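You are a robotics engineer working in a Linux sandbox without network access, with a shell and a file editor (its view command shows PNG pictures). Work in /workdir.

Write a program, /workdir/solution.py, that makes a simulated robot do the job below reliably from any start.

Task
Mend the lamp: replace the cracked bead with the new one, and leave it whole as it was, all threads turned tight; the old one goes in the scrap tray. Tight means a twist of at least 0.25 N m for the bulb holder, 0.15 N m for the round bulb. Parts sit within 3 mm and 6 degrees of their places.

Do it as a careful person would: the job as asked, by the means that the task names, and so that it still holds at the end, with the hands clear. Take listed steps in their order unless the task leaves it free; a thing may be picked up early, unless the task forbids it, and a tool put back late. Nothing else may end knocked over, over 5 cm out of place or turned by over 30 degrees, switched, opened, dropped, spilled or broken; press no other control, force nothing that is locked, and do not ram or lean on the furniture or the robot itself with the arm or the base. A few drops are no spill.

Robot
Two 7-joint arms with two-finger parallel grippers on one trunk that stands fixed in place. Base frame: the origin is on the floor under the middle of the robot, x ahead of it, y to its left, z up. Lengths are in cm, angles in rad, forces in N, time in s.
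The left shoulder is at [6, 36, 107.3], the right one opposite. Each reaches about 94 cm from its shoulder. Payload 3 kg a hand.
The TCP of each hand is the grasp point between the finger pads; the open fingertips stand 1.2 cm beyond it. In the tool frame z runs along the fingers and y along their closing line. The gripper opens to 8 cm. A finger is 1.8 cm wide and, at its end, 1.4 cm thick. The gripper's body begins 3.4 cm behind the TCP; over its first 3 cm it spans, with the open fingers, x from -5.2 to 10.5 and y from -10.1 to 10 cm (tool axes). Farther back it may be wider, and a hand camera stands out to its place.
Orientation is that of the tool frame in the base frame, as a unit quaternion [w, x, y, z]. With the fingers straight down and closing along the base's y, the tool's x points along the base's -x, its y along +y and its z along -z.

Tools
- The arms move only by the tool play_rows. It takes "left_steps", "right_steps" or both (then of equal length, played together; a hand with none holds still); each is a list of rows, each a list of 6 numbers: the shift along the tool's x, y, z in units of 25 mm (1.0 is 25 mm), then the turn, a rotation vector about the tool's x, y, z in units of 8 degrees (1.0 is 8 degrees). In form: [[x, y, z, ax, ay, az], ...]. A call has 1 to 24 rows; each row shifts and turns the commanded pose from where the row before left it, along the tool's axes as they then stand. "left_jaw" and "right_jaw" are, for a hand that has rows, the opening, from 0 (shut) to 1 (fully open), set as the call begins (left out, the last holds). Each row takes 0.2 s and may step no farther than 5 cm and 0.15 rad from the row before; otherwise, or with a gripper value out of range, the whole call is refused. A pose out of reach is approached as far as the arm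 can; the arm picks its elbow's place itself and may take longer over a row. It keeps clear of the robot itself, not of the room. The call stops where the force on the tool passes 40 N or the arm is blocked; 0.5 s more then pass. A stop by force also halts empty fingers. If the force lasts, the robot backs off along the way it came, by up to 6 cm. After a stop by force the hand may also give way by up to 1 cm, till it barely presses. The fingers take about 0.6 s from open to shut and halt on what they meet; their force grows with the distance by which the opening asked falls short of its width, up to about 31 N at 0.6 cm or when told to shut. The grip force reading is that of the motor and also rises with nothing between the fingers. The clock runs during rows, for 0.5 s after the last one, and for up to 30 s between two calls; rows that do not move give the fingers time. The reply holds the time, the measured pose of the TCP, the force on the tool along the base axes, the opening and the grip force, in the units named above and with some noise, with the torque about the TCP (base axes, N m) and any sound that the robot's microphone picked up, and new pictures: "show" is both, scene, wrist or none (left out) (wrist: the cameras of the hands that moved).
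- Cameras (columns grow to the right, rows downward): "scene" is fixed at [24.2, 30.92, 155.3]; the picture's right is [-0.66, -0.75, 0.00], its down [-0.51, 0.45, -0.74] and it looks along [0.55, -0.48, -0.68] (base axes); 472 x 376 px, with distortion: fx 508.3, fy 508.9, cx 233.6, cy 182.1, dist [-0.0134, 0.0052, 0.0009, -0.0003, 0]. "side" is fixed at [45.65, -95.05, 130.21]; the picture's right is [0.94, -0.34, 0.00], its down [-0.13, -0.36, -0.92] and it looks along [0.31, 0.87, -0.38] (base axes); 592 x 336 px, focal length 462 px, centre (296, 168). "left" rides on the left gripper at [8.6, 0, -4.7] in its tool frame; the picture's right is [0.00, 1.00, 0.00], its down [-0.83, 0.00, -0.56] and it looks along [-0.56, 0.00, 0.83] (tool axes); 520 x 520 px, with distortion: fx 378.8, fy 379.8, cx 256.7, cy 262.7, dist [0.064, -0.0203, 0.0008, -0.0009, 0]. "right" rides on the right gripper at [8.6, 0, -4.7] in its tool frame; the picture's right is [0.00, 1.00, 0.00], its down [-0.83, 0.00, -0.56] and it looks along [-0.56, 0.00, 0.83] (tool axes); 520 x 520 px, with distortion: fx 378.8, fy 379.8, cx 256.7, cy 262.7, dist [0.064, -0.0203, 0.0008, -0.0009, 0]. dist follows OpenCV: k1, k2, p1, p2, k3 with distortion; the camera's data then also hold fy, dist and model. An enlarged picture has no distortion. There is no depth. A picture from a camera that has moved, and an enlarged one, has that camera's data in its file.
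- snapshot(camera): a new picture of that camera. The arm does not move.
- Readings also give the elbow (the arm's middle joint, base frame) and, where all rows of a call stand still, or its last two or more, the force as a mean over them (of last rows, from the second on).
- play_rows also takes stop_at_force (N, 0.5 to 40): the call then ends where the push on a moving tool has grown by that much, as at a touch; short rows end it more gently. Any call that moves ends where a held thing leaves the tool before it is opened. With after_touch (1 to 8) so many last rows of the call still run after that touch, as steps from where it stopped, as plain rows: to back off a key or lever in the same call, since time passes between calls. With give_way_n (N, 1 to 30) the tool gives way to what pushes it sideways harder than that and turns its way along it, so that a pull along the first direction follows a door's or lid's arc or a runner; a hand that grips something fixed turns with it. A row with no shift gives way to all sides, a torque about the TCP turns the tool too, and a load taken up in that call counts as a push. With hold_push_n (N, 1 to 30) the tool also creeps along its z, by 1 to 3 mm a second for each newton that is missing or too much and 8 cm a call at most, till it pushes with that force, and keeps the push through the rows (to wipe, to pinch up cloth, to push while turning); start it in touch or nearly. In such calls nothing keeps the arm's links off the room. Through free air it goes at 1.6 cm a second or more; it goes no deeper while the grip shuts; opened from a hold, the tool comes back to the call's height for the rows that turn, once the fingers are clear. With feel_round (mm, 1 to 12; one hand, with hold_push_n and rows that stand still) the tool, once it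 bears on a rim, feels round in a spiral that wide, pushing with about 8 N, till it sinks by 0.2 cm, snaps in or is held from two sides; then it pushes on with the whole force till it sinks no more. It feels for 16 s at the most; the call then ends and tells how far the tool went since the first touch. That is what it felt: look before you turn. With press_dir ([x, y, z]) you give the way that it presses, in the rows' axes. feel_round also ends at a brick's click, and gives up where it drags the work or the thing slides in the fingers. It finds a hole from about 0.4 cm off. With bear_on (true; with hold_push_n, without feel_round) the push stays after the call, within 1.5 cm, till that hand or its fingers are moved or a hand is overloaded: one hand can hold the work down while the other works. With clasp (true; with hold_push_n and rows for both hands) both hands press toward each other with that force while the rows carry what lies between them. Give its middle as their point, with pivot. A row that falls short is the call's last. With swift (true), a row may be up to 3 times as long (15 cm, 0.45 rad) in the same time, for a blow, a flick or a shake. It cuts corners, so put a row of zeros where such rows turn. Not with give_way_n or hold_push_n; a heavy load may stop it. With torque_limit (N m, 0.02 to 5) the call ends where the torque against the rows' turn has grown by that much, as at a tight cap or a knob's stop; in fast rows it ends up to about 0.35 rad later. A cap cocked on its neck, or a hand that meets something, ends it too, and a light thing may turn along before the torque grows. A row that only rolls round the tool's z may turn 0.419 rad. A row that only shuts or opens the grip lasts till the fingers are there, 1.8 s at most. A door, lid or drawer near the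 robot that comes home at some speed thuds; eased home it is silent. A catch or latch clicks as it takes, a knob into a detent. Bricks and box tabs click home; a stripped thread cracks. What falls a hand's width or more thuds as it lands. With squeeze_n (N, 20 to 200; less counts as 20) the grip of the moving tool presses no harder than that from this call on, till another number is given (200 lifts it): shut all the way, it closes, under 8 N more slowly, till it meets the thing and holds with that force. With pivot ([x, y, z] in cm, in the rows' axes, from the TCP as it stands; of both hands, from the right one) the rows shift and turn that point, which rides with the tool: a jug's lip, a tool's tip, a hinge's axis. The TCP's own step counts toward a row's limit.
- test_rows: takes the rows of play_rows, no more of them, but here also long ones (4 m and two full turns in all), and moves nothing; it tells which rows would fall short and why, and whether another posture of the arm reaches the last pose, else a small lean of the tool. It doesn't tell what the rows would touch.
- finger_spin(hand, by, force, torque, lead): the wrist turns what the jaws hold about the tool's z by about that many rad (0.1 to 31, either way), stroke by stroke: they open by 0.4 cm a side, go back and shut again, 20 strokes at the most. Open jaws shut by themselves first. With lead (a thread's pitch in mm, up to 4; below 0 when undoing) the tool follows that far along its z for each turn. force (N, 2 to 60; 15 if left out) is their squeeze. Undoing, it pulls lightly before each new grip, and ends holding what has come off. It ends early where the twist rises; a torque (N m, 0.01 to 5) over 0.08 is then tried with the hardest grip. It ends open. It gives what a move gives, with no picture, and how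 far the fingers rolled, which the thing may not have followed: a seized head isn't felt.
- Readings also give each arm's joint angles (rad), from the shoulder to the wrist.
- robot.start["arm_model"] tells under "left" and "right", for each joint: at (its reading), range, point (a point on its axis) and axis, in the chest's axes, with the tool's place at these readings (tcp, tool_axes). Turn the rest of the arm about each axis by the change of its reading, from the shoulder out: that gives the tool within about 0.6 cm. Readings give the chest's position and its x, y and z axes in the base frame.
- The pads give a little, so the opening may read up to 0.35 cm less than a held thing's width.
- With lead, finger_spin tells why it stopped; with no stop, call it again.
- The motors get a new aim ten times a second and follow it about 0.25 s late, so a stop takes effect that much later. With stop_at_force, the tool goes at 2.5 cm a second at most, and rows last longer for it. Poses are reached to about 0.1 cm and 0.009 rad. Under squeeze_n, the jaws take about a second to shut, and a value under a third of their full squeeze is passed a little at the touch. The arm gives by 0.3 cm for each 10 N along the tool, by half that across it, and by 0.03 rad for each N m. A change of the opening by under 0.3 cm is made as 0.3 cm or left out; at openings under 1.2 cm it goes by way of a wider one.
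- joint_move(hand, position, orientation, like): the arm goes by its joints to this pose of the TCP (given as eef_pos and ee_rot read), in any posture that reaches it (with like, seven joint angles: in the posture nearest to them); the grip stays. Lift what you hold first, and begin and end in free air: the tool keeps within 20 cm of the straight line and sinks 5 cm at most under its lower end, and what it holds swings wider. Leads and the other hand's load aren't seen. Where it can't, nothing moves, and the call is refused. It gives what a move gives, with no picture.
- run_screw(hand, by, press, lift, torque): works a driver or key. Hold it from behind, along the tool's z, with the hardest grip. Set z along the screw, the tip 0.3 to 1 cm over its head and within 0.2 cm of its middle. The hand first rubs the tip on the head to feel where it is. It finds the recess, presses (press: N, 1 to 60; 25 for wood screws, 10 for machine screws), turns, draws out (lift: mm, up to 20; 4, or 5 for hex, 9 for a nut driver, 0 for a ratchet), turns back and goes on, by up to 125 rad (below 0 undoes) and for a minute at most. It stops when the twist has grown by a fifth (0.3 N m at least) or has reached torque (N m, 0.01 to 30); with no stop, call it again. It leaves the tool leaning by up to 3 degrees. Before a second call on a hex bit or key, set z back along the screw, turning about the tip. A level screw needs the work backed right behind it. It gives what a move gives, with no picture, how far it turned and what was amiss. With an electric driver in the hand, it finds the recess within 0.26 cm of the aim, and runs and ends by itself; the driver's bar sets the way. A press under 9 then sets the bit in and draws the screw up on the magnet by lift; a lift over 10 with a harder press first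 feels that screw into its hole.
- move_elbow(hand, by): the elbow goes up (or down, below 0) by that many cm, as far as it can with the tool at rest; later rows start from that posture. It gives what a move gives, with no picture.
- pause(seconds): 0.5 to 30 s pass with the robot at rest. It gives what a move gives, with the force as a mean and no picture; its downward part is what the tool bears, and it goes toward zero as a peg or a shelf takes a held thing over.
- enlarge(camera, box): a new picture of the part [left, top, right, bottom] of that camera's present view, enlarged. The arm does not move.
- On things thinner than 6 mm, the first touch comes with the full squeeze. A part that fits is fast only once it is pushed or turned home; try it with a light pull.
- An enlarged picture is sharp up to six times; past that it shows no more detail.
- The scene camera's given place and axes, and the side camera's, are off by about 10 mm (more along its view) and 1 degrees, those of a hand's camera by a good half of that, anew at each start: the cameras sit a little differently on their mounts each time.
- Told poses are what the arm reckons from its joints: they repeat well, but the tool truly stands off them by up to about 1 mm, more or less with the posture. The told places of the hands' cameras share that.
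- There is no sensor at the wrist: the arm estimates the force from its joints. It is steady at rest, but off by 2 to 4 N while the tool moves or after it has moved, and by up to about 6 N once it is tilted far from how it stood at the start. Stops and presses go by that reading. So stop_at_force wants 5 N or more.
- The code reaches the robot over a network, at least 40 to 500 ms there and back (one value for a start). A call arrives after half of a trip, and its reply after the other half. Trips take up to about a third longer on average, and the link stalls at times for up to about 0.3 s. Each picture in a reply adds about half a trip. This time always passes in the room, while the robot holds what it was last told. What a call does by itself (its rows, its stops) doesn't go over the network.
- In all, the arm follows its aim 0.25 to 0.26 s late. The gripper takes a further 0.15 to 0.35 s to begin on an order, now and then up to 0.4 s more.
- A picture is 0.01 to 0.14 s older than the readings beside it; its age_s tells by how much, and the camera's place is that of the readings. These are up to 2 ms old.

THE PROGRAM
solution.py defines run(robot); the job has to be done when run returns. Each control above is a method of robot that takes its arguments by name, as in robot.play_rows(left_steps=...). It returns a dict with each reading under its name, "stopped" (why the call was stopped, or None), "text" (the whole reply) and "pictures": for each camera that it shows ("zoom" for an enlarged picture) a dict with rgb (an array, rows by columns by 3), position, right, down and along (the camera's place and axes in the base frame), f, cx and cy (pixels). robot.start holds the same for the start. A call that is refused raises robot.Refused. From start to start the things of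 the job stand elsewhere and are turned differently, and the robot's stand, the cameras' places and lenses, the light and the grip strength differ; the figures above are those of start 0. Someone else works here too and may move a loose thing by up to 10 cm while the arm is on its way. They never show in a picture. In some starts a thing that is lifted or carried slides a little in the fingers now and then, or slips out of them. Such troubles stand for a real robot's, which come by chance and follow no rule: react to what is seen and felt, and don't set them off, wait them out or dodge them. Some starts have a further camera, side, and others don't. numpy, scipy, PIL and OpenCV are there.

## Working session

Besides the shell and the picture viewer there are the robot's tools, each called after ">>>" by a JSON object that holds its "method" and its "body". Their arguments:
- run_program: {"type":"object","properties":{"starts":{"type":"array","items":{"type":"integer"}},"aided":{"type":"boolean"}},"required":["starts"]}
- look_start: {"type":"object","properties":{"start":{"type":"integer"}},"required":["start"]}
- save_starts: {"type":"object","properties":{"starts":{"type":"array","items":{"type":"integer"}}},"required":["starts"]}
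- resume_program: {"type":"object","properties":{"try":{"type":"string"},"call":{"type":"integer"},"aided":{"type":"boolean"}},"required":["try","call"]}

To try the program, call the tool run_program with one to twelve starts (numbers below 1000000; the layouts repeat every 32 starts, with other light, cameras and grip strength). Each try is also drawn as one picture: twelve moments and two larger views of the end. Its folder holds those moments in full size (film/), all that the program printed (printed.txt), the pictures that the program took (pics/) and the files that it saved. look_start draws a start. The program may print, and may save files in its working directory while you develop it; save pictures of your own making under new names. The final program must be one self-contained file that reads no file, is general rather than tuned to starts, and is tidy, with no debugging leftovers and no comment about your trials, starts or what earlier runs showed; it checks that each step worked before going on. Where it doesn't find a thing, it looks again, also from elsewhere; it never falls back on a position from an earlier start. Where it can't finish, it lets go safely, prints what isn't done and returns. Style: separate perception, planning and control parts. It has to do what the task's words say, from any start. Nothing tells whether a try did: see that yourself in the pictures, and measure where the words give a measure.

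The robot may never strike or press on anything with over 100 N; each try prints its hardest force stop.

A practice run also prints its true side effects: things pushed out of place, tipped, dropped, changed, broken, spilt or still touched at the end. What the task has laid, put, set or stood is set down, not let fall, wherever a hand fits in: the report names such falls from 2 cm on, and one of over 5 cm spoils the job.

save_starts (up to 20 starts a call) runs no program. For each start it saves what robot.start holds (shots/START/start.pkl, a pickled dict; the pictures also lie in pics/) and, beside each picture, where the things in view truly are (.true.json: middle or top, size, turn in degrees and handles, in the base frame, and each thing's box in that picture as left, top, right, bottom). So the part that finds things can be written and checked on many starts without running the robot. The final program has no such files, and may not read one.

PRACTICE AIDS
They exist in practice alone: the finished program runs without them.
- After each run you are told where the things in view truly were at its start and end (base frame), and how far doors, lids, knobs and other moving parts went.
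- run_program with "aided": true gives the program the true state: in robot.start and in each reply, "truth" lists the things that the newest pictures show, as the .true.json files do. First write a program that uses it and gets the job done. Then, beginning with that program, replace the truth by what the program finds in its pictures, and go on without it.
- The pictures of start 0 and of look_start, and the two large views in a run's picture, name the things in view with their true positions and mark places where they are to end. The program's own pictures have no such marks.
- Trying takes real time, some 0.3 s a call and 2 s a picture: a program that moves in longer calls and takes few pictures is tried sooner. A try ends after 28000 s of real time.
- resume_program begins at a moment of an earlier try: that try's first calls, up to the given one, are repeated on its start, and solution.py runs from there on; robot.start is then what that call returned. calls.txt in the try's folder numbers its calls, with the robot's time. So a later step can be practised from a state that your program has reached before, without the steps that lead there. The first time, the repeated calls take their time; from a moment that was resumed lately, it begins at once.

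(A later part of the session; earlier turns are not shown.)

```bash
cd /workdir && cat src/00_head.py && cat src/10_perception.py
```

```text
"""Mend the bead lamp.

The right hand unscrews the lamp's top (holder, shade and bulb in one piece) and sets it aside
with the collar and the ring, swaps the cracked bead for the new one, builds the lamp up again
and turns it tight. The left hand helps where a part or the tray is beyond the right one's reach.

Lengths are in cm, in the base frame unless said otherwise. A pose is the 6-vector
(x, y, z, lean x, lean y, spin): the thing is spun about the vertical and then leant by a level
rotation vector. With neither, a part stands upright and a hand points down.
"""
from dataclasses import dataclass, field, replace
from functools import cached_property

import cv2
import numpy as np
from scipy import ndimage
from scipy.optimize import least_squares
from scipy.spatial.transform import Rotation


# ======================================================================================
# The lamp, and shared geometry
# ======================================================================================

@dataclass(frozen=True)
class Part:
    """A round part. Its pose is that of the middle of its underside; heights count from there."""
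    name: str
    height: float
    radius: float
    width: float = field(default=0.0, compare=False)    # between the fingers
    grip: float = field(default=0.0, compare=False)     # height of the point that is gripped


NEW_BEAD = Part('new bead', 3.4, 2.3, 4.6, 1.7)
OLD_BEAD = Part('cracked bead', 3.4, 2.3, 4.6, 1.7)
RING = Part('ring', 1.0, 1.4, 2.8, 0.5)
COLLAR = Part('collar', 1.2, 1.2, 2.4, 0.6)
TOP = Part('lamp top', 8.8, 4.6, 4.5, 6.55)
TOP_BY_HOLDER = replace(TOP, width=3.8, grip=1.45)      # the same part, as it is taken when it lies on its bulb
BASE = Part('lamp base', 13.1, 6.3)
TRAY = Part('scrap tray', 2.2, 5.9)

FOOT_HEIGHT = 2.2
BASE_SEAT = 6.6             # where the bead sits on the base
SHADE_HEIGHT = 4.05
TRAY_SIZE = np.array([9.5, 8.5])
TRAY_FLOOR = 0.4
UP = np.array([0.0, 0.0, 1.0])
FINGERS_DOWN = np.diag([-1.0, 1.0, -1.0])


class Trouble(Exception):
    """A step did not work."""


def unit(v):
    return v / np.maximum(np.linalg.norm(v, axis=-1, keepdims=True), 1e-12)


def frame_of(pose):
    """A part's axes, as columns, at one pose or many."""
    pose = np.asarray(pose, float)
    lean = Rotation.from_rotvec(pose[..., 3:6] * [1, 1, 0])
    spin = Rotation.from_rotvec(pose[..., 3:6] * UP)
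    return (lean * spin).as_matrix()


def axes_of(pose):
    """The tool's axes, as columns, at one pose or many."""
    return frame_of(pose) @ FINGERS_DOWN


def lean_toward(axis):
    """The level rotation vector that takes the vertical to this axis."""
    return unit(np.cross(UP, axis))[..., :2] * np.arccos(np.clip(axis[..., 2:], -1, 1))


def pose_of(position, frame, spin_near=0.0):
    """The pose (or poses) with this frame whose spin is nearest to the given one."""
    lean = lean_toward(frame[..., 2])
    back = Rotation.from_rotvec(-np.insert(lean, 2, 0, axis=-1)).as_matrix() @ frame
    spin = np.arctan2(back[..., 1, 0], back[..., 0, 0])
    spin = spin + 2 * np.pi * np.round((spin_near - spin) / (2 * np.pi))
    return np.concatenate([position, lean, spin[..., None]], axis=-1)


def upright(point, spin=0.0):
    return np.array([*point[:3], 0, 0, spin], float)


def tilt_of(pose):
    return np.hypot(pose[..., 3], pose[..., 4])


def fallen(pose):
    return tilt_of(pose) > 0.6


def upturned(pose):
    return tilt_of(pose) > np.pi / 2


def point_on(pose, height):
    """The point at this height on a part's axis."""
    return pose[..., :3] + height * frame_of(pose)[..., 2]


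def shifted(pose, by):
    """The pose (or poses), moved by a vector."""
    pose = np.array(pose, float)
    pose[..., :3] += by
    return pose


def at_height(pose, z):
    pose = np.array(pose, float)
    pose[..., 2] = z
    return pose


def backed_off(pose, distance):
    """The tool's pose, drawn back along the fingers."""
    return shifted(pose, -distance * axes_of(pose)[..., 2])


def apart(a, b):
    """The level distance between two points or poses."""
    return np.linalg.norm(np.asarray(a)[..., :2] - np.asarray(b)[..., :2], axis=-1)


@dataclass
class Scene:
    """What is known of the table and of the things on it."""
    table: object = None                            # a TableMap
    places: dict = field(default_factory=dict)      # the pose of each thing that is off the rod
    stack: list = field(default_factory=list)       # the loose parts on the rod, lowest first

    def seat(self, part=None):
        """Where this part sits on the rod, or where the next one will."""
        below = self.stack[:self.stack.index(part)] if part in self.stack else self.stack
        return shifted(self.places[BASE], UP * (BASE_SEAT + sum(p.height for p in below)))

    def place(self, part):
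        return self.seat(part) if part in self.stack else self.places.get(part)

    def things(self):
        """Every part whose place is known, with its pose."""
        return {**self.places, **{part: self.seat(part) for part in self.stack}}

    def forget(self, part):
        self.places.pop(part, None)
        if part in self.stack:
            self.stack.remove(part)

    def put(self, part, pose):
        """Note where a part is: on the rod or elsewhere."""
        self.forget(part)
        if part is not TRAY and apart(pose, self.places[BASE]) < 1.0:
            self.stack.append(part)
        else:
            self.places[part] = pose

    def level_at(self, point):
        """The height of what a small part rests on here: the lamp's foot, the tray's floor or the table."""
        if apart(point, self.places[BASE]) < BASE.radius - 0.3:
            return self.table.level + FOOT_HEIGHT
        return self.table.level + TRAY_FLOOR * self.in_tray(point)

    def in_tray(self, point):
        tray = self.places.get(TRAY)
        return tray is not None and bool(np.all(np.abs((point[:3] - tray[:3]) @ frame_of(tray))[:2] < TRAY_SIZE / 2))

    def rod_tip(self):
        return point_on(self.places[BASE], BASE.height)

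    def lamp_top(self):
        return max(self.rod_tip()[2], self.seat()[2])


# ======================================================================================
# Perception
# ======================================================================================

# Least and greatest hue, and least saturation, with the table's grey taken as neutral.
HUES = {'green': (105, 160, 0.25), 'teal': (165, 200, 0.28), 'orange': (6, 24, 0.55),
        'red': (-18, 9, 0.45), 'brass': (24, 58, 0.42)}
MOUNT_SPREAD = np.array([0.5, 0.5, 0.7, 0.008, 0.008, 0.008])


@dataclass(frozen=True, eq=False)
class Piece:
    """A convex piece of one colour, as a cloud of points."""
    colour: str
    points: np.ndarray

    def placed(self, pose):
        return Piece(self.colour, self.points @ frame_of(pose).T + pose[:3])

    def raised(self, height):
        return Piece(self.colour, self.points + UP * height)


def turned_piece(colour, profile):
    """The body of revolution with this profile of radii and heights."""
    angles = np.linspace(0, 2 * np.pi, 48, endpoint=False)
    return Piece(colour, np.array([(r * np.cos(a), r * np.sin(a), z) for r, z in profile for a in angles]))


def round_piece(colour, radius, half_height, middle, latitude):
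    angles = np.linspace(-latitude, latitude, 19)
    return turned_piece(colour, zip(radius * np.cos(angles), middle + half_height * np.sin(angles)))


def tray_piece(corner=1.2):
    wall = turned_piece('red', [(corner - 0.3, 0), (corner, TRAY.height - 0.1)]).points
    return Piece('red', wall + np.sign(wall + 1e-9) * [*(TRAY_SIZE / 2 - corner), 0])


def finger_pieces(pose, opening):
    one = np.array([(x * wide, opening / 2 + y, z) for x in (-1, 1)
                    for wide, thick, z in ((1.0, 1.6, 1.35), (1.4, 4.0, -3.4)) for y in (-0.05, thick)])
    return [Piece('black', (one * [1, side, 1]) @ FINGERS_DOWN).placed(pose) for side in (-1, 1)]


BEAD_PIECE = turned_piece('teal', [(r, 1.7 + side * z) for r, z in ((2.3, 0), (2.22, 0.55), (1.82, 1.22), (1.12, 1.7))
                                   for side in (-1, 1)])
BEAD_HOLE = turned_piece('dark', [(0.6, 3.4)])
BULB = round_piece('pale', 2.23, 2.22, TOP.grip, 1.5)
NUT = turned_piece('brass', [(1.3, 0), (1.3, 1.2)])
FLANGE = turned_piece('brass', [(1.9, 1.3), (1.9, 1.65)])
LOOSE_SHADE = [turned_piece('green', [(1.55, -0.2), (3.3, 0.35), (4.58, 1.1), (4.58, 1.2)]),
               turned_piece('green', [(1.55, -1.2), (1.55, -0.1)])]
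RING_PIECE = turned_piece('brass', [(1.39, 0), (1.39, RING.height)])

# The first piece of each shape is the one by whose colour it is looked for.
SHAPES = {
    NEW_BEAD: [BEAD_PIECE, BEAD_HOLE],
    OLD_BEAD: [BEAD_PIECE, BEAD_HOLE],
    RING: [RING_PIECE],
    COLLAR: [turned_piece('black', [(1.19, 0), (1.19, COLLAR.height)])],
    TOP: [turned_piece('green', [(1.5, 1.7), (3.2, 2.6), (4.58, SHADE_HEIGHT)]),
          BULB, NUT, turned_piece('brass', [(1.2, 3.4)])],
    BASE: [Piece('orange', BEAD_PIECE.points).raised(FOOT_HEIGHT),
           turned_piece('pale', [(5.99, 0), (5.99, 1.9), (5.75, FOOT_HEIGHT - 0.05)])],
    TRAY: [tray_piece()],
}


def shape_of(part, pose):
    """The part's pieces in its own frame. A fallen top shows its side, and its loose shade is cocked."""
    if part != TOP or not fallen(pose):
        return SHAPES[part]
    slid, cocked = (1.2, 0.17) if upturned(pose) else (0.35, -0.17)
    lean = cocked * unit(pose[3:] * [1, 1, 0]) @ frame_of(pose)
    return [piece.placed(np.r_[0, 0, 2.85 + slid, lean[:2], 0]) for piece in LOOSE_SHADE] + [BULB, NUT, FLANGE]


def pieces_of(part, pose):
    return [piece.placed(pose) for piece in shape_of(part, pose)]


def solid(part, pose):
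    return np.vstack([piece.points for piece in pieces_of(part, pose)])


def ramp(values, zero, one):
    return np.clip((values - zero) / (one - zero), 0, 1)


def sample(image, pixels):
    """The image's values at an array of pixel positions; zero outside it."""
    shape = pixels.shape[:-1]
    rows = pixels.reshape(-1, shape[-1], 2).astype(np.float32)
    return cv2.remap(image, rows, None, cv2.INTER_LINEAR).reshape(*shape, *image.shape[2:])


class Camera:
    """What is learnt of a hand's camera: how it sits on its mount, and how it shows the table's grey."""

    def __init__(self):
        self.mount = np.zeros(6)
        self.grey = None
        self.calibrated = False


class View:
    """A hand camera's picture, freed of distortion and colour cast."""

    def __init__(self, camera, picture, tool, opening):
        self.camera, self.tool = camera, tool
        self.foreground = finger_pieces(tool, opening)
        self.focal, self.centre = picture['f'], np.array([picture['cx'], picture['cy']])
        self.position = np.array(picture['position'], float)
        self.axes = Rotation.from_matrix(np.array([picture[k] for k in ('right', 'down', 'along')]).T).as_matrix()
        rgb, self.covered = self.undistorted(picture)
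        if camera.grey is None:
            _, saturation, value = cv2.split(cv2.cvtColor(rgb, cv2.COLOR_RGB2HSV))
            camera.grey = np.median(rgb[(saturation < 0.25) & (value > 0.15) & (self.clear() > 0)], axis=0)
        self.rgb = rgb / camera.grey
        self.hsv = cv2.cvtColor(cv2.GaussianBlur(self.rgb, (0, 0), 0.8), cv2.COLOR_RGB2HSV)
        self.masks = {}

    def undistorted(self, picture):
        """The picture as a pinhole camera would take it, and a mask of the pixels that it covers."""
        rgb = np.asarray(picture['rgb'], np.float32) / 255
        size = rgb.shape[1::-1]
        lens, pinhole = (np.array([[self.focal, 0, self.centre[0]], [0, fy, self.centre[1]], [0, 0, 1]])
                         for fy in (picture.get('fy', self.focal), self.focal))
        distortion = np.array(picture.get('dist', np.zeros(5)), float)
        source, _ = cv2.initUndistortRectifyMap(lens, distortion, None, pinhole, size, cv2.CV_32FC2)
        covered = ((source > 2) & (source < np.array(size) - 3)).all(-1)
        return cv2.remap(rgb, source, None, cv2.INTER_LINEAR, borderMode=cv2.BORDER_REPLICATE), covered.astype(np.uint8)

    def local(self, points, mount=None):
        """The points in the camera's own axes."""
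        mount = self.camera.mount if mount is None else mount
        return ((points - self.position) @ self.axes - mount[:3]) @ Rotation.from_rotvec(mount[3:]).as_matrix()

    def project(self, points):
        local = self.local(points)
        return self.centre + self.focal * local[..., :2] / np.maximum(local[..., 2:], 1.0)

    def outline(self, piece):
        """Evenly spaced points round the piece's outline, their pixels and the outward normals."""
        pixels = self.project(piece.points)
        hull = cv2.convexHull(pixels.astype(np.float32), returnPoints=False)[:, 0]
        loop = np.r_[hull, hull[0]]
        way = np.r_[0, np.cumsum(np.linalg.norm(np.diff(pixels[loop], axis=0), axis=1))]
        stops = np.linspace(0, way[-1], int(np.clip(way[-1] / 5, 24, 140)), endpoint=False)
        points = np.stack([np.interp(stops, way, column) for column in piece.points[loop].T], 1)
        pixels = self.project(points)
        tangents = np.roll(pixels, -1, 0) - np.roll(pixels, 1, 0)
        return points, pixels, unit(tangents[:, ::-1] * [1, -1])

    def clear(self, pieces=()):
        """A mask of the pixels outside the fingers, what they hold, and these pieces."""
        mask = self.covered.copy()
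        for piece in [*self.foreground, *pieces]:
            pixels = np.clip(self.project(piece.points), -5000, 5000).round().astype(np.int32)
            cv2.fillConvexPoly(mask, cv2.convexHull(pixels), 0)
        return mask

    def hidden(self, points, piece, alike):
        """Which of the points lie behind the piece, or before it if it is too much alike to show an edge."""
        _, rim, normals = self.outline(piece)
        inside = (self.project(points) @ normals.T - (rim * normals).sum(1)).max(1) < 3
        farther = np.linalg.norm(points - self.position, axis=1) > np.linalg.norm(piece.points.mean(0) - self.position)
        return inside & (alike | farther & (points[:, 2] < piece.points[:, 2].max() - 0.15))

    def mask(self, colour):
        """How much each pixel has this colour, from 0 to 1."""
        if colour not in self.masks:
            hue, saturation, value = cv2.split(self.hsv)
            if colour == 'pale':
                mask = ramp(value, 1.0, 1.25) * ramp(saturation, 0.35, 0.25)
            elif colour == 'dark':
                mask = ramp(value, 0.6, 0.4)
            elif colour == 'black':
                mask = ramp(value, 0.55, 0.4) * ramp(saturation, 0.6, 0.45)
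            else:
                low, high, least = HUES[colour]
                off = np.abs((hue - (low + high) / 2 + 180) % 360 - 180) - (high - low) / 2
                mask = ramp(off, 3, -1) * ramp(saturation, least - 0.1, least + 0.05) * ramp(value, 0.08, 0.16)
            if colour == 'brass':
< truncated lines 366-429 >
...(seen) // 12)
            across = ((pixels - view.centre) * normals).sum(1) + offsets
            points.append((rim[found] - pose[:3]) @ frame_of(pose))
            planes.append(unit(np.c_[normals, -across / view.focal])[found])
            supported += np.sum(found & (np.abs(offsets) < 1.3 + len(seen) / 70))
    return Match(np.vstack(points), np.vstack(planes), shown / whole, supported / max(shown, 1))


def fit(views, shape, pose, spread, others, mount_spread=np.zeros(6), reaches=(24, 10, 5, 3)):
    """Move the shape, and the camera on its mount, till the outline lies on edges in all views.

    The spreads tell how far each number may be expected to be off. Returns the pose and the matches.
    """
    camera = views[0].camera
    spread = np.r_[spread, mount_spread]
    free = spread > 0
    prior, state = np.r_[pose, camera.mount * ~free[6:]], np.r_[pose, camera.mount]

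    def unpack(scaled):
        full = prior.copy()
        full[free] += scaled * spread[free]
        return full

    def residuals(scaled, matches, tolerance):
        full = unpack(scaled)
        frame = frame_of(full[:6])
        off = np.concatenate([view.focal * (unit(view.local(m.points @ frame.T + full[:3], full[6:])) * m.planes).sum(1)
                              for view, m in zip(views, matches)])
        return np.r_[0.5 * np.sign(off) * np.sqrt(np.log1p((off / tolerance) ** 2)), scaled]

    for reach in reaches:
        matches = [match(view, shape, state[:6], others, reach) for view in views]
        start = (state - prior)[free] / spread[free]
        state = unpack(least_squares(residuals, start, args=(matches, reach / 5), method='lm', xtol=1e-3).x)
        camera.mount = state[6:]
    return state[:6], [match(view, shape, state[:6], others, 4) for view in views]


def blobs(view, piece, height, around, span, clear):
    """Points at this height near another, where the piece's colour forms a blob of its size; the best first."""
    radius = np.linalg.norm(piece.points[:, :2], axis=1).max()
    x, y = np.meshgrid(*(c + np.arange(-span - radius, span + radius, radius / 5) for c in around[:2]))
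    plane = np.dstack([x, y, np.full_like(x, height)])
    laid = sample(view.mask(piece.colour) * clear, view.project(plane))
    response = cv2.GaussianBlur(laid, (0, 0), 3) - cv2.GaussianBlur(laid, (0, 0), 6)
    peaks = (response == ndimage.maximum_filter(response, 7)) & (response > 0.1)
    return plane[peaks][np.argsort(-response[peaks])]


class TableMap:
    """The table's level and edges, and a height map of whatever stands on it besides the known things."""

    LOW, HIGH = np.array([30, -75, 0]), np.array([118, 60, 30])

    def __init__(self, level, views, known):
        self.level = level
        cells = np.moveaxis(np.mgrid[tuple(map(slice, self.LOW, self.HIGH))], 0, -1) + UP * level
        # Space that is seen against bare table is empty.
        empty, other = np.zeros(cells.shape[:3], bool), np.zeros(cells.shape[:2], bool)
        for view in views:
            pixels = view.project(cells)
            unknown = ndimage.binary_erosion(view.clear(known), iterations=8) & (view.bare_table == 0)
            empty |= sample(view.bare_table, pixels) > 0
            other |= sample(unknown.astype(np.uint8), pixels[:, :, 0]) > 0
        regions, _ = ndimage.label(ndimage.binary_opening(empty[..., 0], iterations=2))
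        if not regions.any():
            raise Trouble('the table was not seen')
        ground = cells[:, :, 0]
        top = ground[regions == 1 + np.argmax(np.bincount(regions.ravel())[1:])]
        self.front, self.left = np.percentile(top[:, 0], 0.5) - 0.5, np.percentile(top[:, 1], 99.5) + 0.5
        taken = other & ~empty[..., 0] & (ground[..., 0] > self.front + 2) & (ground[..., 1] < self.left - 2)
        for piece in known:
            if piece.points[:, 2].min() < level + 1:
                middle = piece.points.mean(0)
                taken &= apart(ground, middle) > apart(piece.points, middle).max() + 1.0
        taken = ndimage.binary_opening(taken, np.ones((2, 2)))
        filled = taken[..., None] & np.logical_and.accumulate(~empty, axis=2)
        self.field = ndimage.distance_transform_edt(~filled) - 0.5 if filled.any() else np.full(filled.shape, 99.0)

    def distance(self, points):
        """From points to the nearest thing on the map."""
        index = points - self.LOW - UP * self.level
        inside = np.clip(index, 0, self.HIGH - self.LOW - 1)
        within = ndimage.map_coordinates(self.field, np.moveaxis(inside, -1, 0), order=1)
        return np.hypot(np.maximum(within, 0), np.linalg.norm(index - inside, axis=-1))


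@dataclass
class Sighting:
    pose: np.ndarray
    shown: float
    support: float


class Eyes:
    """Finds the things in views, and keeps the scene up to date."""

    # Besides upright, a dropped part may come to rest at these tilts.
    TILTS = {TOP: np.radians([61, 130]), RING: [np.pi / 2], COLLAR: [np.pi / 2]}
    # The least share of the outline that must be in sight, and of that on edges, for a find to count.
    ENOUGH = {RING: (0.6, 0.7), COLLAR: (0.6, 0.7), NEW_BEAD: (0.5, 0.55), OLD_BEAD: (0.5, 0.45),
              TOP: (0.3, 0.6), BASE: (0.25, 0.6), TRAY: (0.45, 0.5)}

    def __init__(self, scene):
        self.scene = scene

    def shape(self, part, pose=None):
        if part is not BASE:
            return shape_of(part, pose)
        shape = SHAPES[BASE] + [RING_PIECE.raised(BASE_SEAT - RING.height)]
        covered = BASE_SEAT + sum(p.height for p in self.scene.stack)
        if covered < BASE.height:
            shape.append(turned_piece('brass', [(0.5, covered), (0.5, BASE.height - 0.15), (0.38, BASE.height)]))
        return shape

    def pieces(self, without=()):
        return [piece.placed(pose) for part, pose in self.scene.things().items() if part not in without
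                for piece in self.shape(part, pose) if piece is not BEAD_HOLE]

    def whole_lamp(self):
        """The base and all that is on it, as one shape."""
        shape, height = self.shape(BASE), BASE_SEAT
        for part in self.scene.stack:
            shape = shape + [piece.raised(height) for piece in SHAPES[part] if piece is not BEAD_HOLE]
            height += part.height
        return shape

    # ---- at the start

    def find_lamp(self, views):
        """Find the whole lamp while the table's level is not known yet. True if it was found."""
        shape = self.whole_lamp()
        bead, shade = (next(p for p in shape if p.colour == colour) for colour in ('orange', 'green'))
        guesses = []
        for view in views:
            for level in view.position[2] - np.arange(30, 70, 2.0):
                beads, shades = (blobs(view, p, level + p.points[:, 2].mean(), view.position, 50, view.clear())[:4]
                                 for p in (bead, shade))
                guesses += [(apart(a, b), upright([*a[:2], level])) for a in beads for b in shades]
        for _, guess in sorted(guesses, key=lambda g: g[0])[:6]:
            views[0].camera.mount = np.zeros(6)
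            pose, matches = fit(views, shape, guess, [2, 2, 2, 0, 0, 0], [], MOUNT_SPREAD)
            if any(m.shown > 0.3 and m.support > 0.55 for m in matches):
                self.scene.places[BASE] = pose
                return True
        return False

    def calibrate(self, views, spread):
        """Fit the camera's mount to views of the lamp, whose place is known to this spread."""
        scene = self.scene
        scene.places[BASE], matches = fit(views, self.whole_lamp(), scene.places[BASE], [spread] * 3 + [0] * 3,
                                          self.pieces((BASE, TRAY, *scene.stack)), MOUNT_SPREAD, (40, 24, 10, 5, 3))
        views[0].camera.calibrated = np.median([m.support for m in matches]) > 0.6

    def map_table(self, views):
        self.scene.table = TableMap(self.scene.places[BASE][2], views, self.pieces())

    # ---- single things

    def refine(self, view, part, pose, spread, reaches=(24, 10, 5, 3)):
        """Fit a part to one view; it tilts about the point by which it is gripped."""
        shape = [piece.raised(-part.grip) for piece in self.shape(part, pose)]
        centred = np.r_[point_on(pose, part.grip), pose[3:]]
        centred, (found,) = fit([view], shape, centred, spread, self.pieces((part, TRAY)), reaches=reaches)
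        return Sighting(np.r_[point_on(centred, -part.grip), centred[3:]], found.shown, found.support)

    def counts(self, part, sighting):
        shown, support = self.ENOUGH[part]
        return sighting.shown > shown and sighting.support > support

    def looks_right(self, view, part, pose):
        """Is the silhouette filled with the part's colour? Only the cracked bead has pale chips."""
        if part is BASE:
            return True
        key, *rest = pieces_of(part, pose)
        inside = ndimage.binary_erosion(view.clear([key]) < view.clear(rest), iterations=2)
        if not inside.any() or view.mask(key.colour)[inside].mean() < (0.3 if part is TRAY else 0.5):
            return False
        chips = ndimage.binary_opening(inside & (view.mask('pale') > 0.5) & (view.hsv[..., 0] < 80))
        return key.colour != 'teal' or (chips.sum() > 0.025 * inside.sum()) == (part is OLD_BEAD)

    def on_table(self, view, part, point):
        """Is there bare table round the point, or the lamp's foot or the tray under it?"""
        table = self.scene.table
        angles = np.linspace(0, 2 * np.pi, 32, endpoint=False)
        around = view.project(point + (1.3 * part.radius + 0.6) * np.c_[np.cos(angles), np.sin(angles), 0 * angles])
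        bare = sample(view.bare_table, around).sum() / max(sample(view.clear(), around).sum(), 8)
        within = point[0] > table.front and point[1] < table.left
        return within and (bare > 0.2 or part is BASE or self.level_under(part, point) > table.level)

    def level_under(self, part, point):
        return self.scene.table.level if part in (BASE, TRAY) else self.scene.level_at(point)

    def resting(self, part, point, tilt, way):
        """The pose in which the part rests at this tilt, with its first piece over the point."""
        pose = np.array([0, 0, 0, -tilt * np.sin(way), tilt * np.cos(way), way])
        aside = point - pieces_of(part, pose)[0].points.mean(0)
        return shifted(pose, [*aside[:2], self.level_under(part, point) - solid(part, pose)[:, 2].min()])

    def candidates(self, view, part, around, span):
        """Points near another where the part's colour shows on the table or on the lamp's foot."""
        key, level = SHAPES[part][0], self.scene.table.level
        clear = view.clear([p for p in self.pieces((part,)) if p.colour == key.colour])
        return [p for rise in (0, FOOT_HEIGHT)
                for p in blobs(view, key, level + rise + key.points[:, 2].mean(), around, span, clear)
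                if abs(self.level_under(part, p) - level - rise) < 1 and self.on_table(view, part, p)][:6]

    def standing(self, view, part, points):
        """Fits of the upright part at these points."""
        spins = np.arange(6) * np.pi / 6 if part is TRAY else [0]
        return [self.refine(view, part, self.resting(part, p, 0, spin), [1.5, 1.5, 0.04, 0, 0, 0.3 * (part is TRAY)])
                for p in points for spin in spins]

    def lying(self, view, part, points, last):
        """Fits of the fallen part at these points, and at its last known pose."""
        poses = [self.resting(part, p, tilt, way) for p in points for tilt in self.TILTS.get(part, ())
                 for way in np.arange(8) * np.pi / 4] + [last] * int(fallen(last))
        reaches = (48, 24, 10, 5, 3) if part == TOP else (24, 10, 5, 3)
        found = [self.refine(view, part, pose, [1.5, 1.5, 0.1, 0.2, 0.2, 0], reaches) for pose in poses]
        return [s for s in found if s.support > 0.85 or part not in (RING, COLLAR)]

    def find(self, view, part, around, span):
        """The pose of a thing that rests within the span of another pose, or None."""
        points = self.candidates(view, part, around, span)
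        found = self.standing(view, part, points)
        if not any(self.counts(part, s) and s.support > 0.85 for s in found):
            found += self.lying(view, part, points[:3], around)
        found = [s for s in found if self.counts(part, s) and self.looks_right(view, part, s.pose)]
        if not found:
            return None
        best = max(found, key=lambda s: s.support - 0.005 * apart(s.pose, around) - 0.05 * tilt_of(s.pose))
        if part in (RING, COLLAR) and fallen(best.pose):
            # From above, one that lies flat looks much like one on its edge, and is far more likely.
            flat, = self.standing(view, part, [point_on(best.pose, part.grip)])
            best = flat if flat.support > 0.5 else best
        return best.pose

    def on_rod(self, view, part):
        """The part's pose if it is on top of the stack, or None."""
        if part == TOP:
            found = self.refine(view, part, self.scene.seat(part), [0.2, 0.2, 0.5, 0, 0, 0])
        else:
            found = self.refine(view, part, self.scene.seat(part), [0.12, 0.12, 0.08, 0, 0, 0], (6, 4, 3))
        seen = found.shown > 0.2 and found.support > 0.35 and self.looks_right(view, part, found.pose)
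        return found.pose if seen else None

    def follow_base(self, view):
        """Take the base's place anew if the view shows it. True if it does."""
        found = self.refine(view, BASE, self.scene.places[BASE], [0.5, 0.5, 0.08, 0, 0, 0])
        pose = found.pose if self.counts(BASE, found) else self.find(view, BASE, found.pose, 20)
        if pose is not None:
            self.scene.places[BASE] = pose
        return pose is not None

    def spot(self, view, part, around):
        """Look for a thing on the rod, then near a point, then all over the table. True if it was seen."""
        scene = self.scene
        if part is BASE:
            return self.follow_base(view)
        if part not in scene.places:
            self.follow_base(view)
        below = [p for p in scene.stack if p is not part]
        without = Eyes(replace(scene, stack=below))
        pose = None if part is TRAY or TOP in below else without.on_rod(view, part)
        for span in (3, 40):
            pose = without.find(view, part, around, span) if pose is None else pose
        if pose is not None:
            scene.put(part, pose)
        return pose is not None

    def in_hand(self, view, part, expected):
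        """The pose of a held part, which may have slid or swung in the fingers."""
        if fallen(expected):
            return expected
        spread = [0.06, 0.06, 0.5, 0.04, 0.04, 0] if part is TOP else [0.15, 0.15, 0.5, 0, 0, 0]
        found = max((self.refine(view, part, shifted(expected, -slid * UP), spread) for slid in (0, 0.7, 1.4)),
                    key=lambda s: s.support - 0.1 * abs(s.pose[2] - expected[2]))
        return found.pose if found.support > 0.35 else expected
```

```bash
cd /workdir && sed -n 180,255p src/10_perception.py
```

```text
                mask = ramp(value, 0.55, 0.4) * ramp(saturation, 0.6, 0.45)
            else:
                low, high, least = HUES[colour]
                off = np.abs((hue - (low + high) / 2 + 180) % 360 - 180) - (high - low) / 2
                mask = ramp(off, 3, -1) * ramp(saturation, least - 0.1, least + 0.05) * ramp(value, 0.08, 0.16)
            if colour == 'brass':
                glare = ramp((self.rgb * self.camera.grey)[..., :2].min(2), 0.88, 0.95)
                mask = np.maximum(mask, glare)
            self.masks[colour] = mask.astype(np.float32)
        return self.masks[colour]

    def edges(self, colour, pixels, normals, reach, gloss):
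        """How far along each normal the colour ends in a sharp edge, and whether one was found.

        Over the last few pixels, as many as gloss tells, a sheen may hide the colour.
        """
        steps = np.arange(-reach - gloss - 3, reach + 6)
        lines = pixels[:, None] + steps[:, None] * normals[:, None]
        aside = normals[:, None, ::-1] * [1, -1]
        rgb = np.mean([sample(self.rgb, lines + k * aside) for k in (-1.5, 0, 1.5)], axis=0)
        contrast = np.linalg.norm(np.gradient(rgb, axis=1), axis=2)
        mask = sample(self.mask(colour), lines)
        tried = np.flatnonzero(np.abs(steps) <= reach)
        before, here, after = (contrast[:, tried + k] for k in (-1, 0, 1))
        sharpness = (here >= np.maximum(before, after)) * (here - (contrast[:, tried - 3] + contrast[:, tried + 3]) / 2)
        inside = np.max([mask[:, tried - k] * (1 - 0.5 * k / (gloss + 3)) for k in range(2, gloss + 4)], axis=0)
        outside = (mask[:, tried + 2] + mask[:, tried + 4]) / 2
        score = np.sqrt(ramp(sharpness, 0.01, 0.2)) * inside * (1 - 0.85 * outside)
        best = np.arange(len(pixels)), np.argmax(score * np.exp(-0.5 * (steps[tried] / reach) ** 2), axis=1)
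        fraction = (before - after)[best] / np.minimum(2 * (before + after - 2 * here)[best], -1e-6)
        return steps[tried][best[1]] + np.clip(fraction, -0.5, 0.5), score[best] > 0.14

    @cached_property
    def bare_table(self):
        """A mask of the wide, smooth, grey regions."""
        _, saturation, value = cv2.split(self.hsv)
        smooth = np.log(cv2.GaussianBlur(self.rgb, (0, 0), 1.2) + 0.05)
        slope = np.sqrt(sum((g ** 2).sum(2) for g in np.gradient(smooth, axis=(0, 1))))
        plain = (saturation < 0.22) & (value > 0.35) & (value < 1.5) & (slope < 0.045) & (self.clear() > 0)
        regions, count = ndimage.label(ndimage.binary_opening(plain, iterations=2))
        index = np.arange(1, count + 1)
        wide = ndimage.sum_labels(plain, regions, index) > 0.04 * plain.size
        grey = np.abs(ndimage.mean(value, regions, index) - 0.95) < 0.3
        return ndimage.binary_dilation(np.isin(regions, index[wide & grey]), iterations=2).astype(np.uint8)


@dataclass
class Match:
    """The edges found for a shape in one view."""
    points: np.ndarray      # on the shape, in its own frame
    planes: np.ndarray      # normals of the planes through the camera that should touch it there
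    shown: float            # the share of the outline that nothing hides
    support: float          # the share of that which lies on an edge


def match(view, shape, pose, others, reach):
    """Look for the shape's outline near where the pose puts it."""
    own, clear = [piece.placed(pose) for piece in shape], view.clear()
    points, planes = [np.zeros((0, 3))], [np.zeros((0, 3))]
    whole = shown = supported = 0
    for piece in own:
        rim, pixels, normals = view.outline(piece)
        seen = (sample(clear, pixels + 3 * normals) > 0) & (sample(clear, pixels - 3 * normals) > 0)
        for other in own + others:
            if other is not piece and seen.any():
                seen &= ~view.hidden(rim, other, fallen(pose) and other.colour == piece.colour)
        whole, shown = whole + len(seen), shown + seen.sum()
        if seen.any():
            rim, pixels, normals = rim[seen], pixels[seen], normals[seen]
            offsets, found = view.edges(piece.colour, pixels, normals, reach, len(seen) // 12)
            across = ((pixels - view.centre) * normals).sum(1) + offsets
            points.append((rim[found] - pose[:3]) @ frame_of(pose))
            planes.append(unit(np.c_[normals, -across / view.focal])[found])
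            supported += np.sum(found & (np.abs(offsets) < 1.3 + len(seen) / 70))
    return Match(np.vstack(points), np.vstack(planes), shown / whole, supported / max(shown, 1))
```

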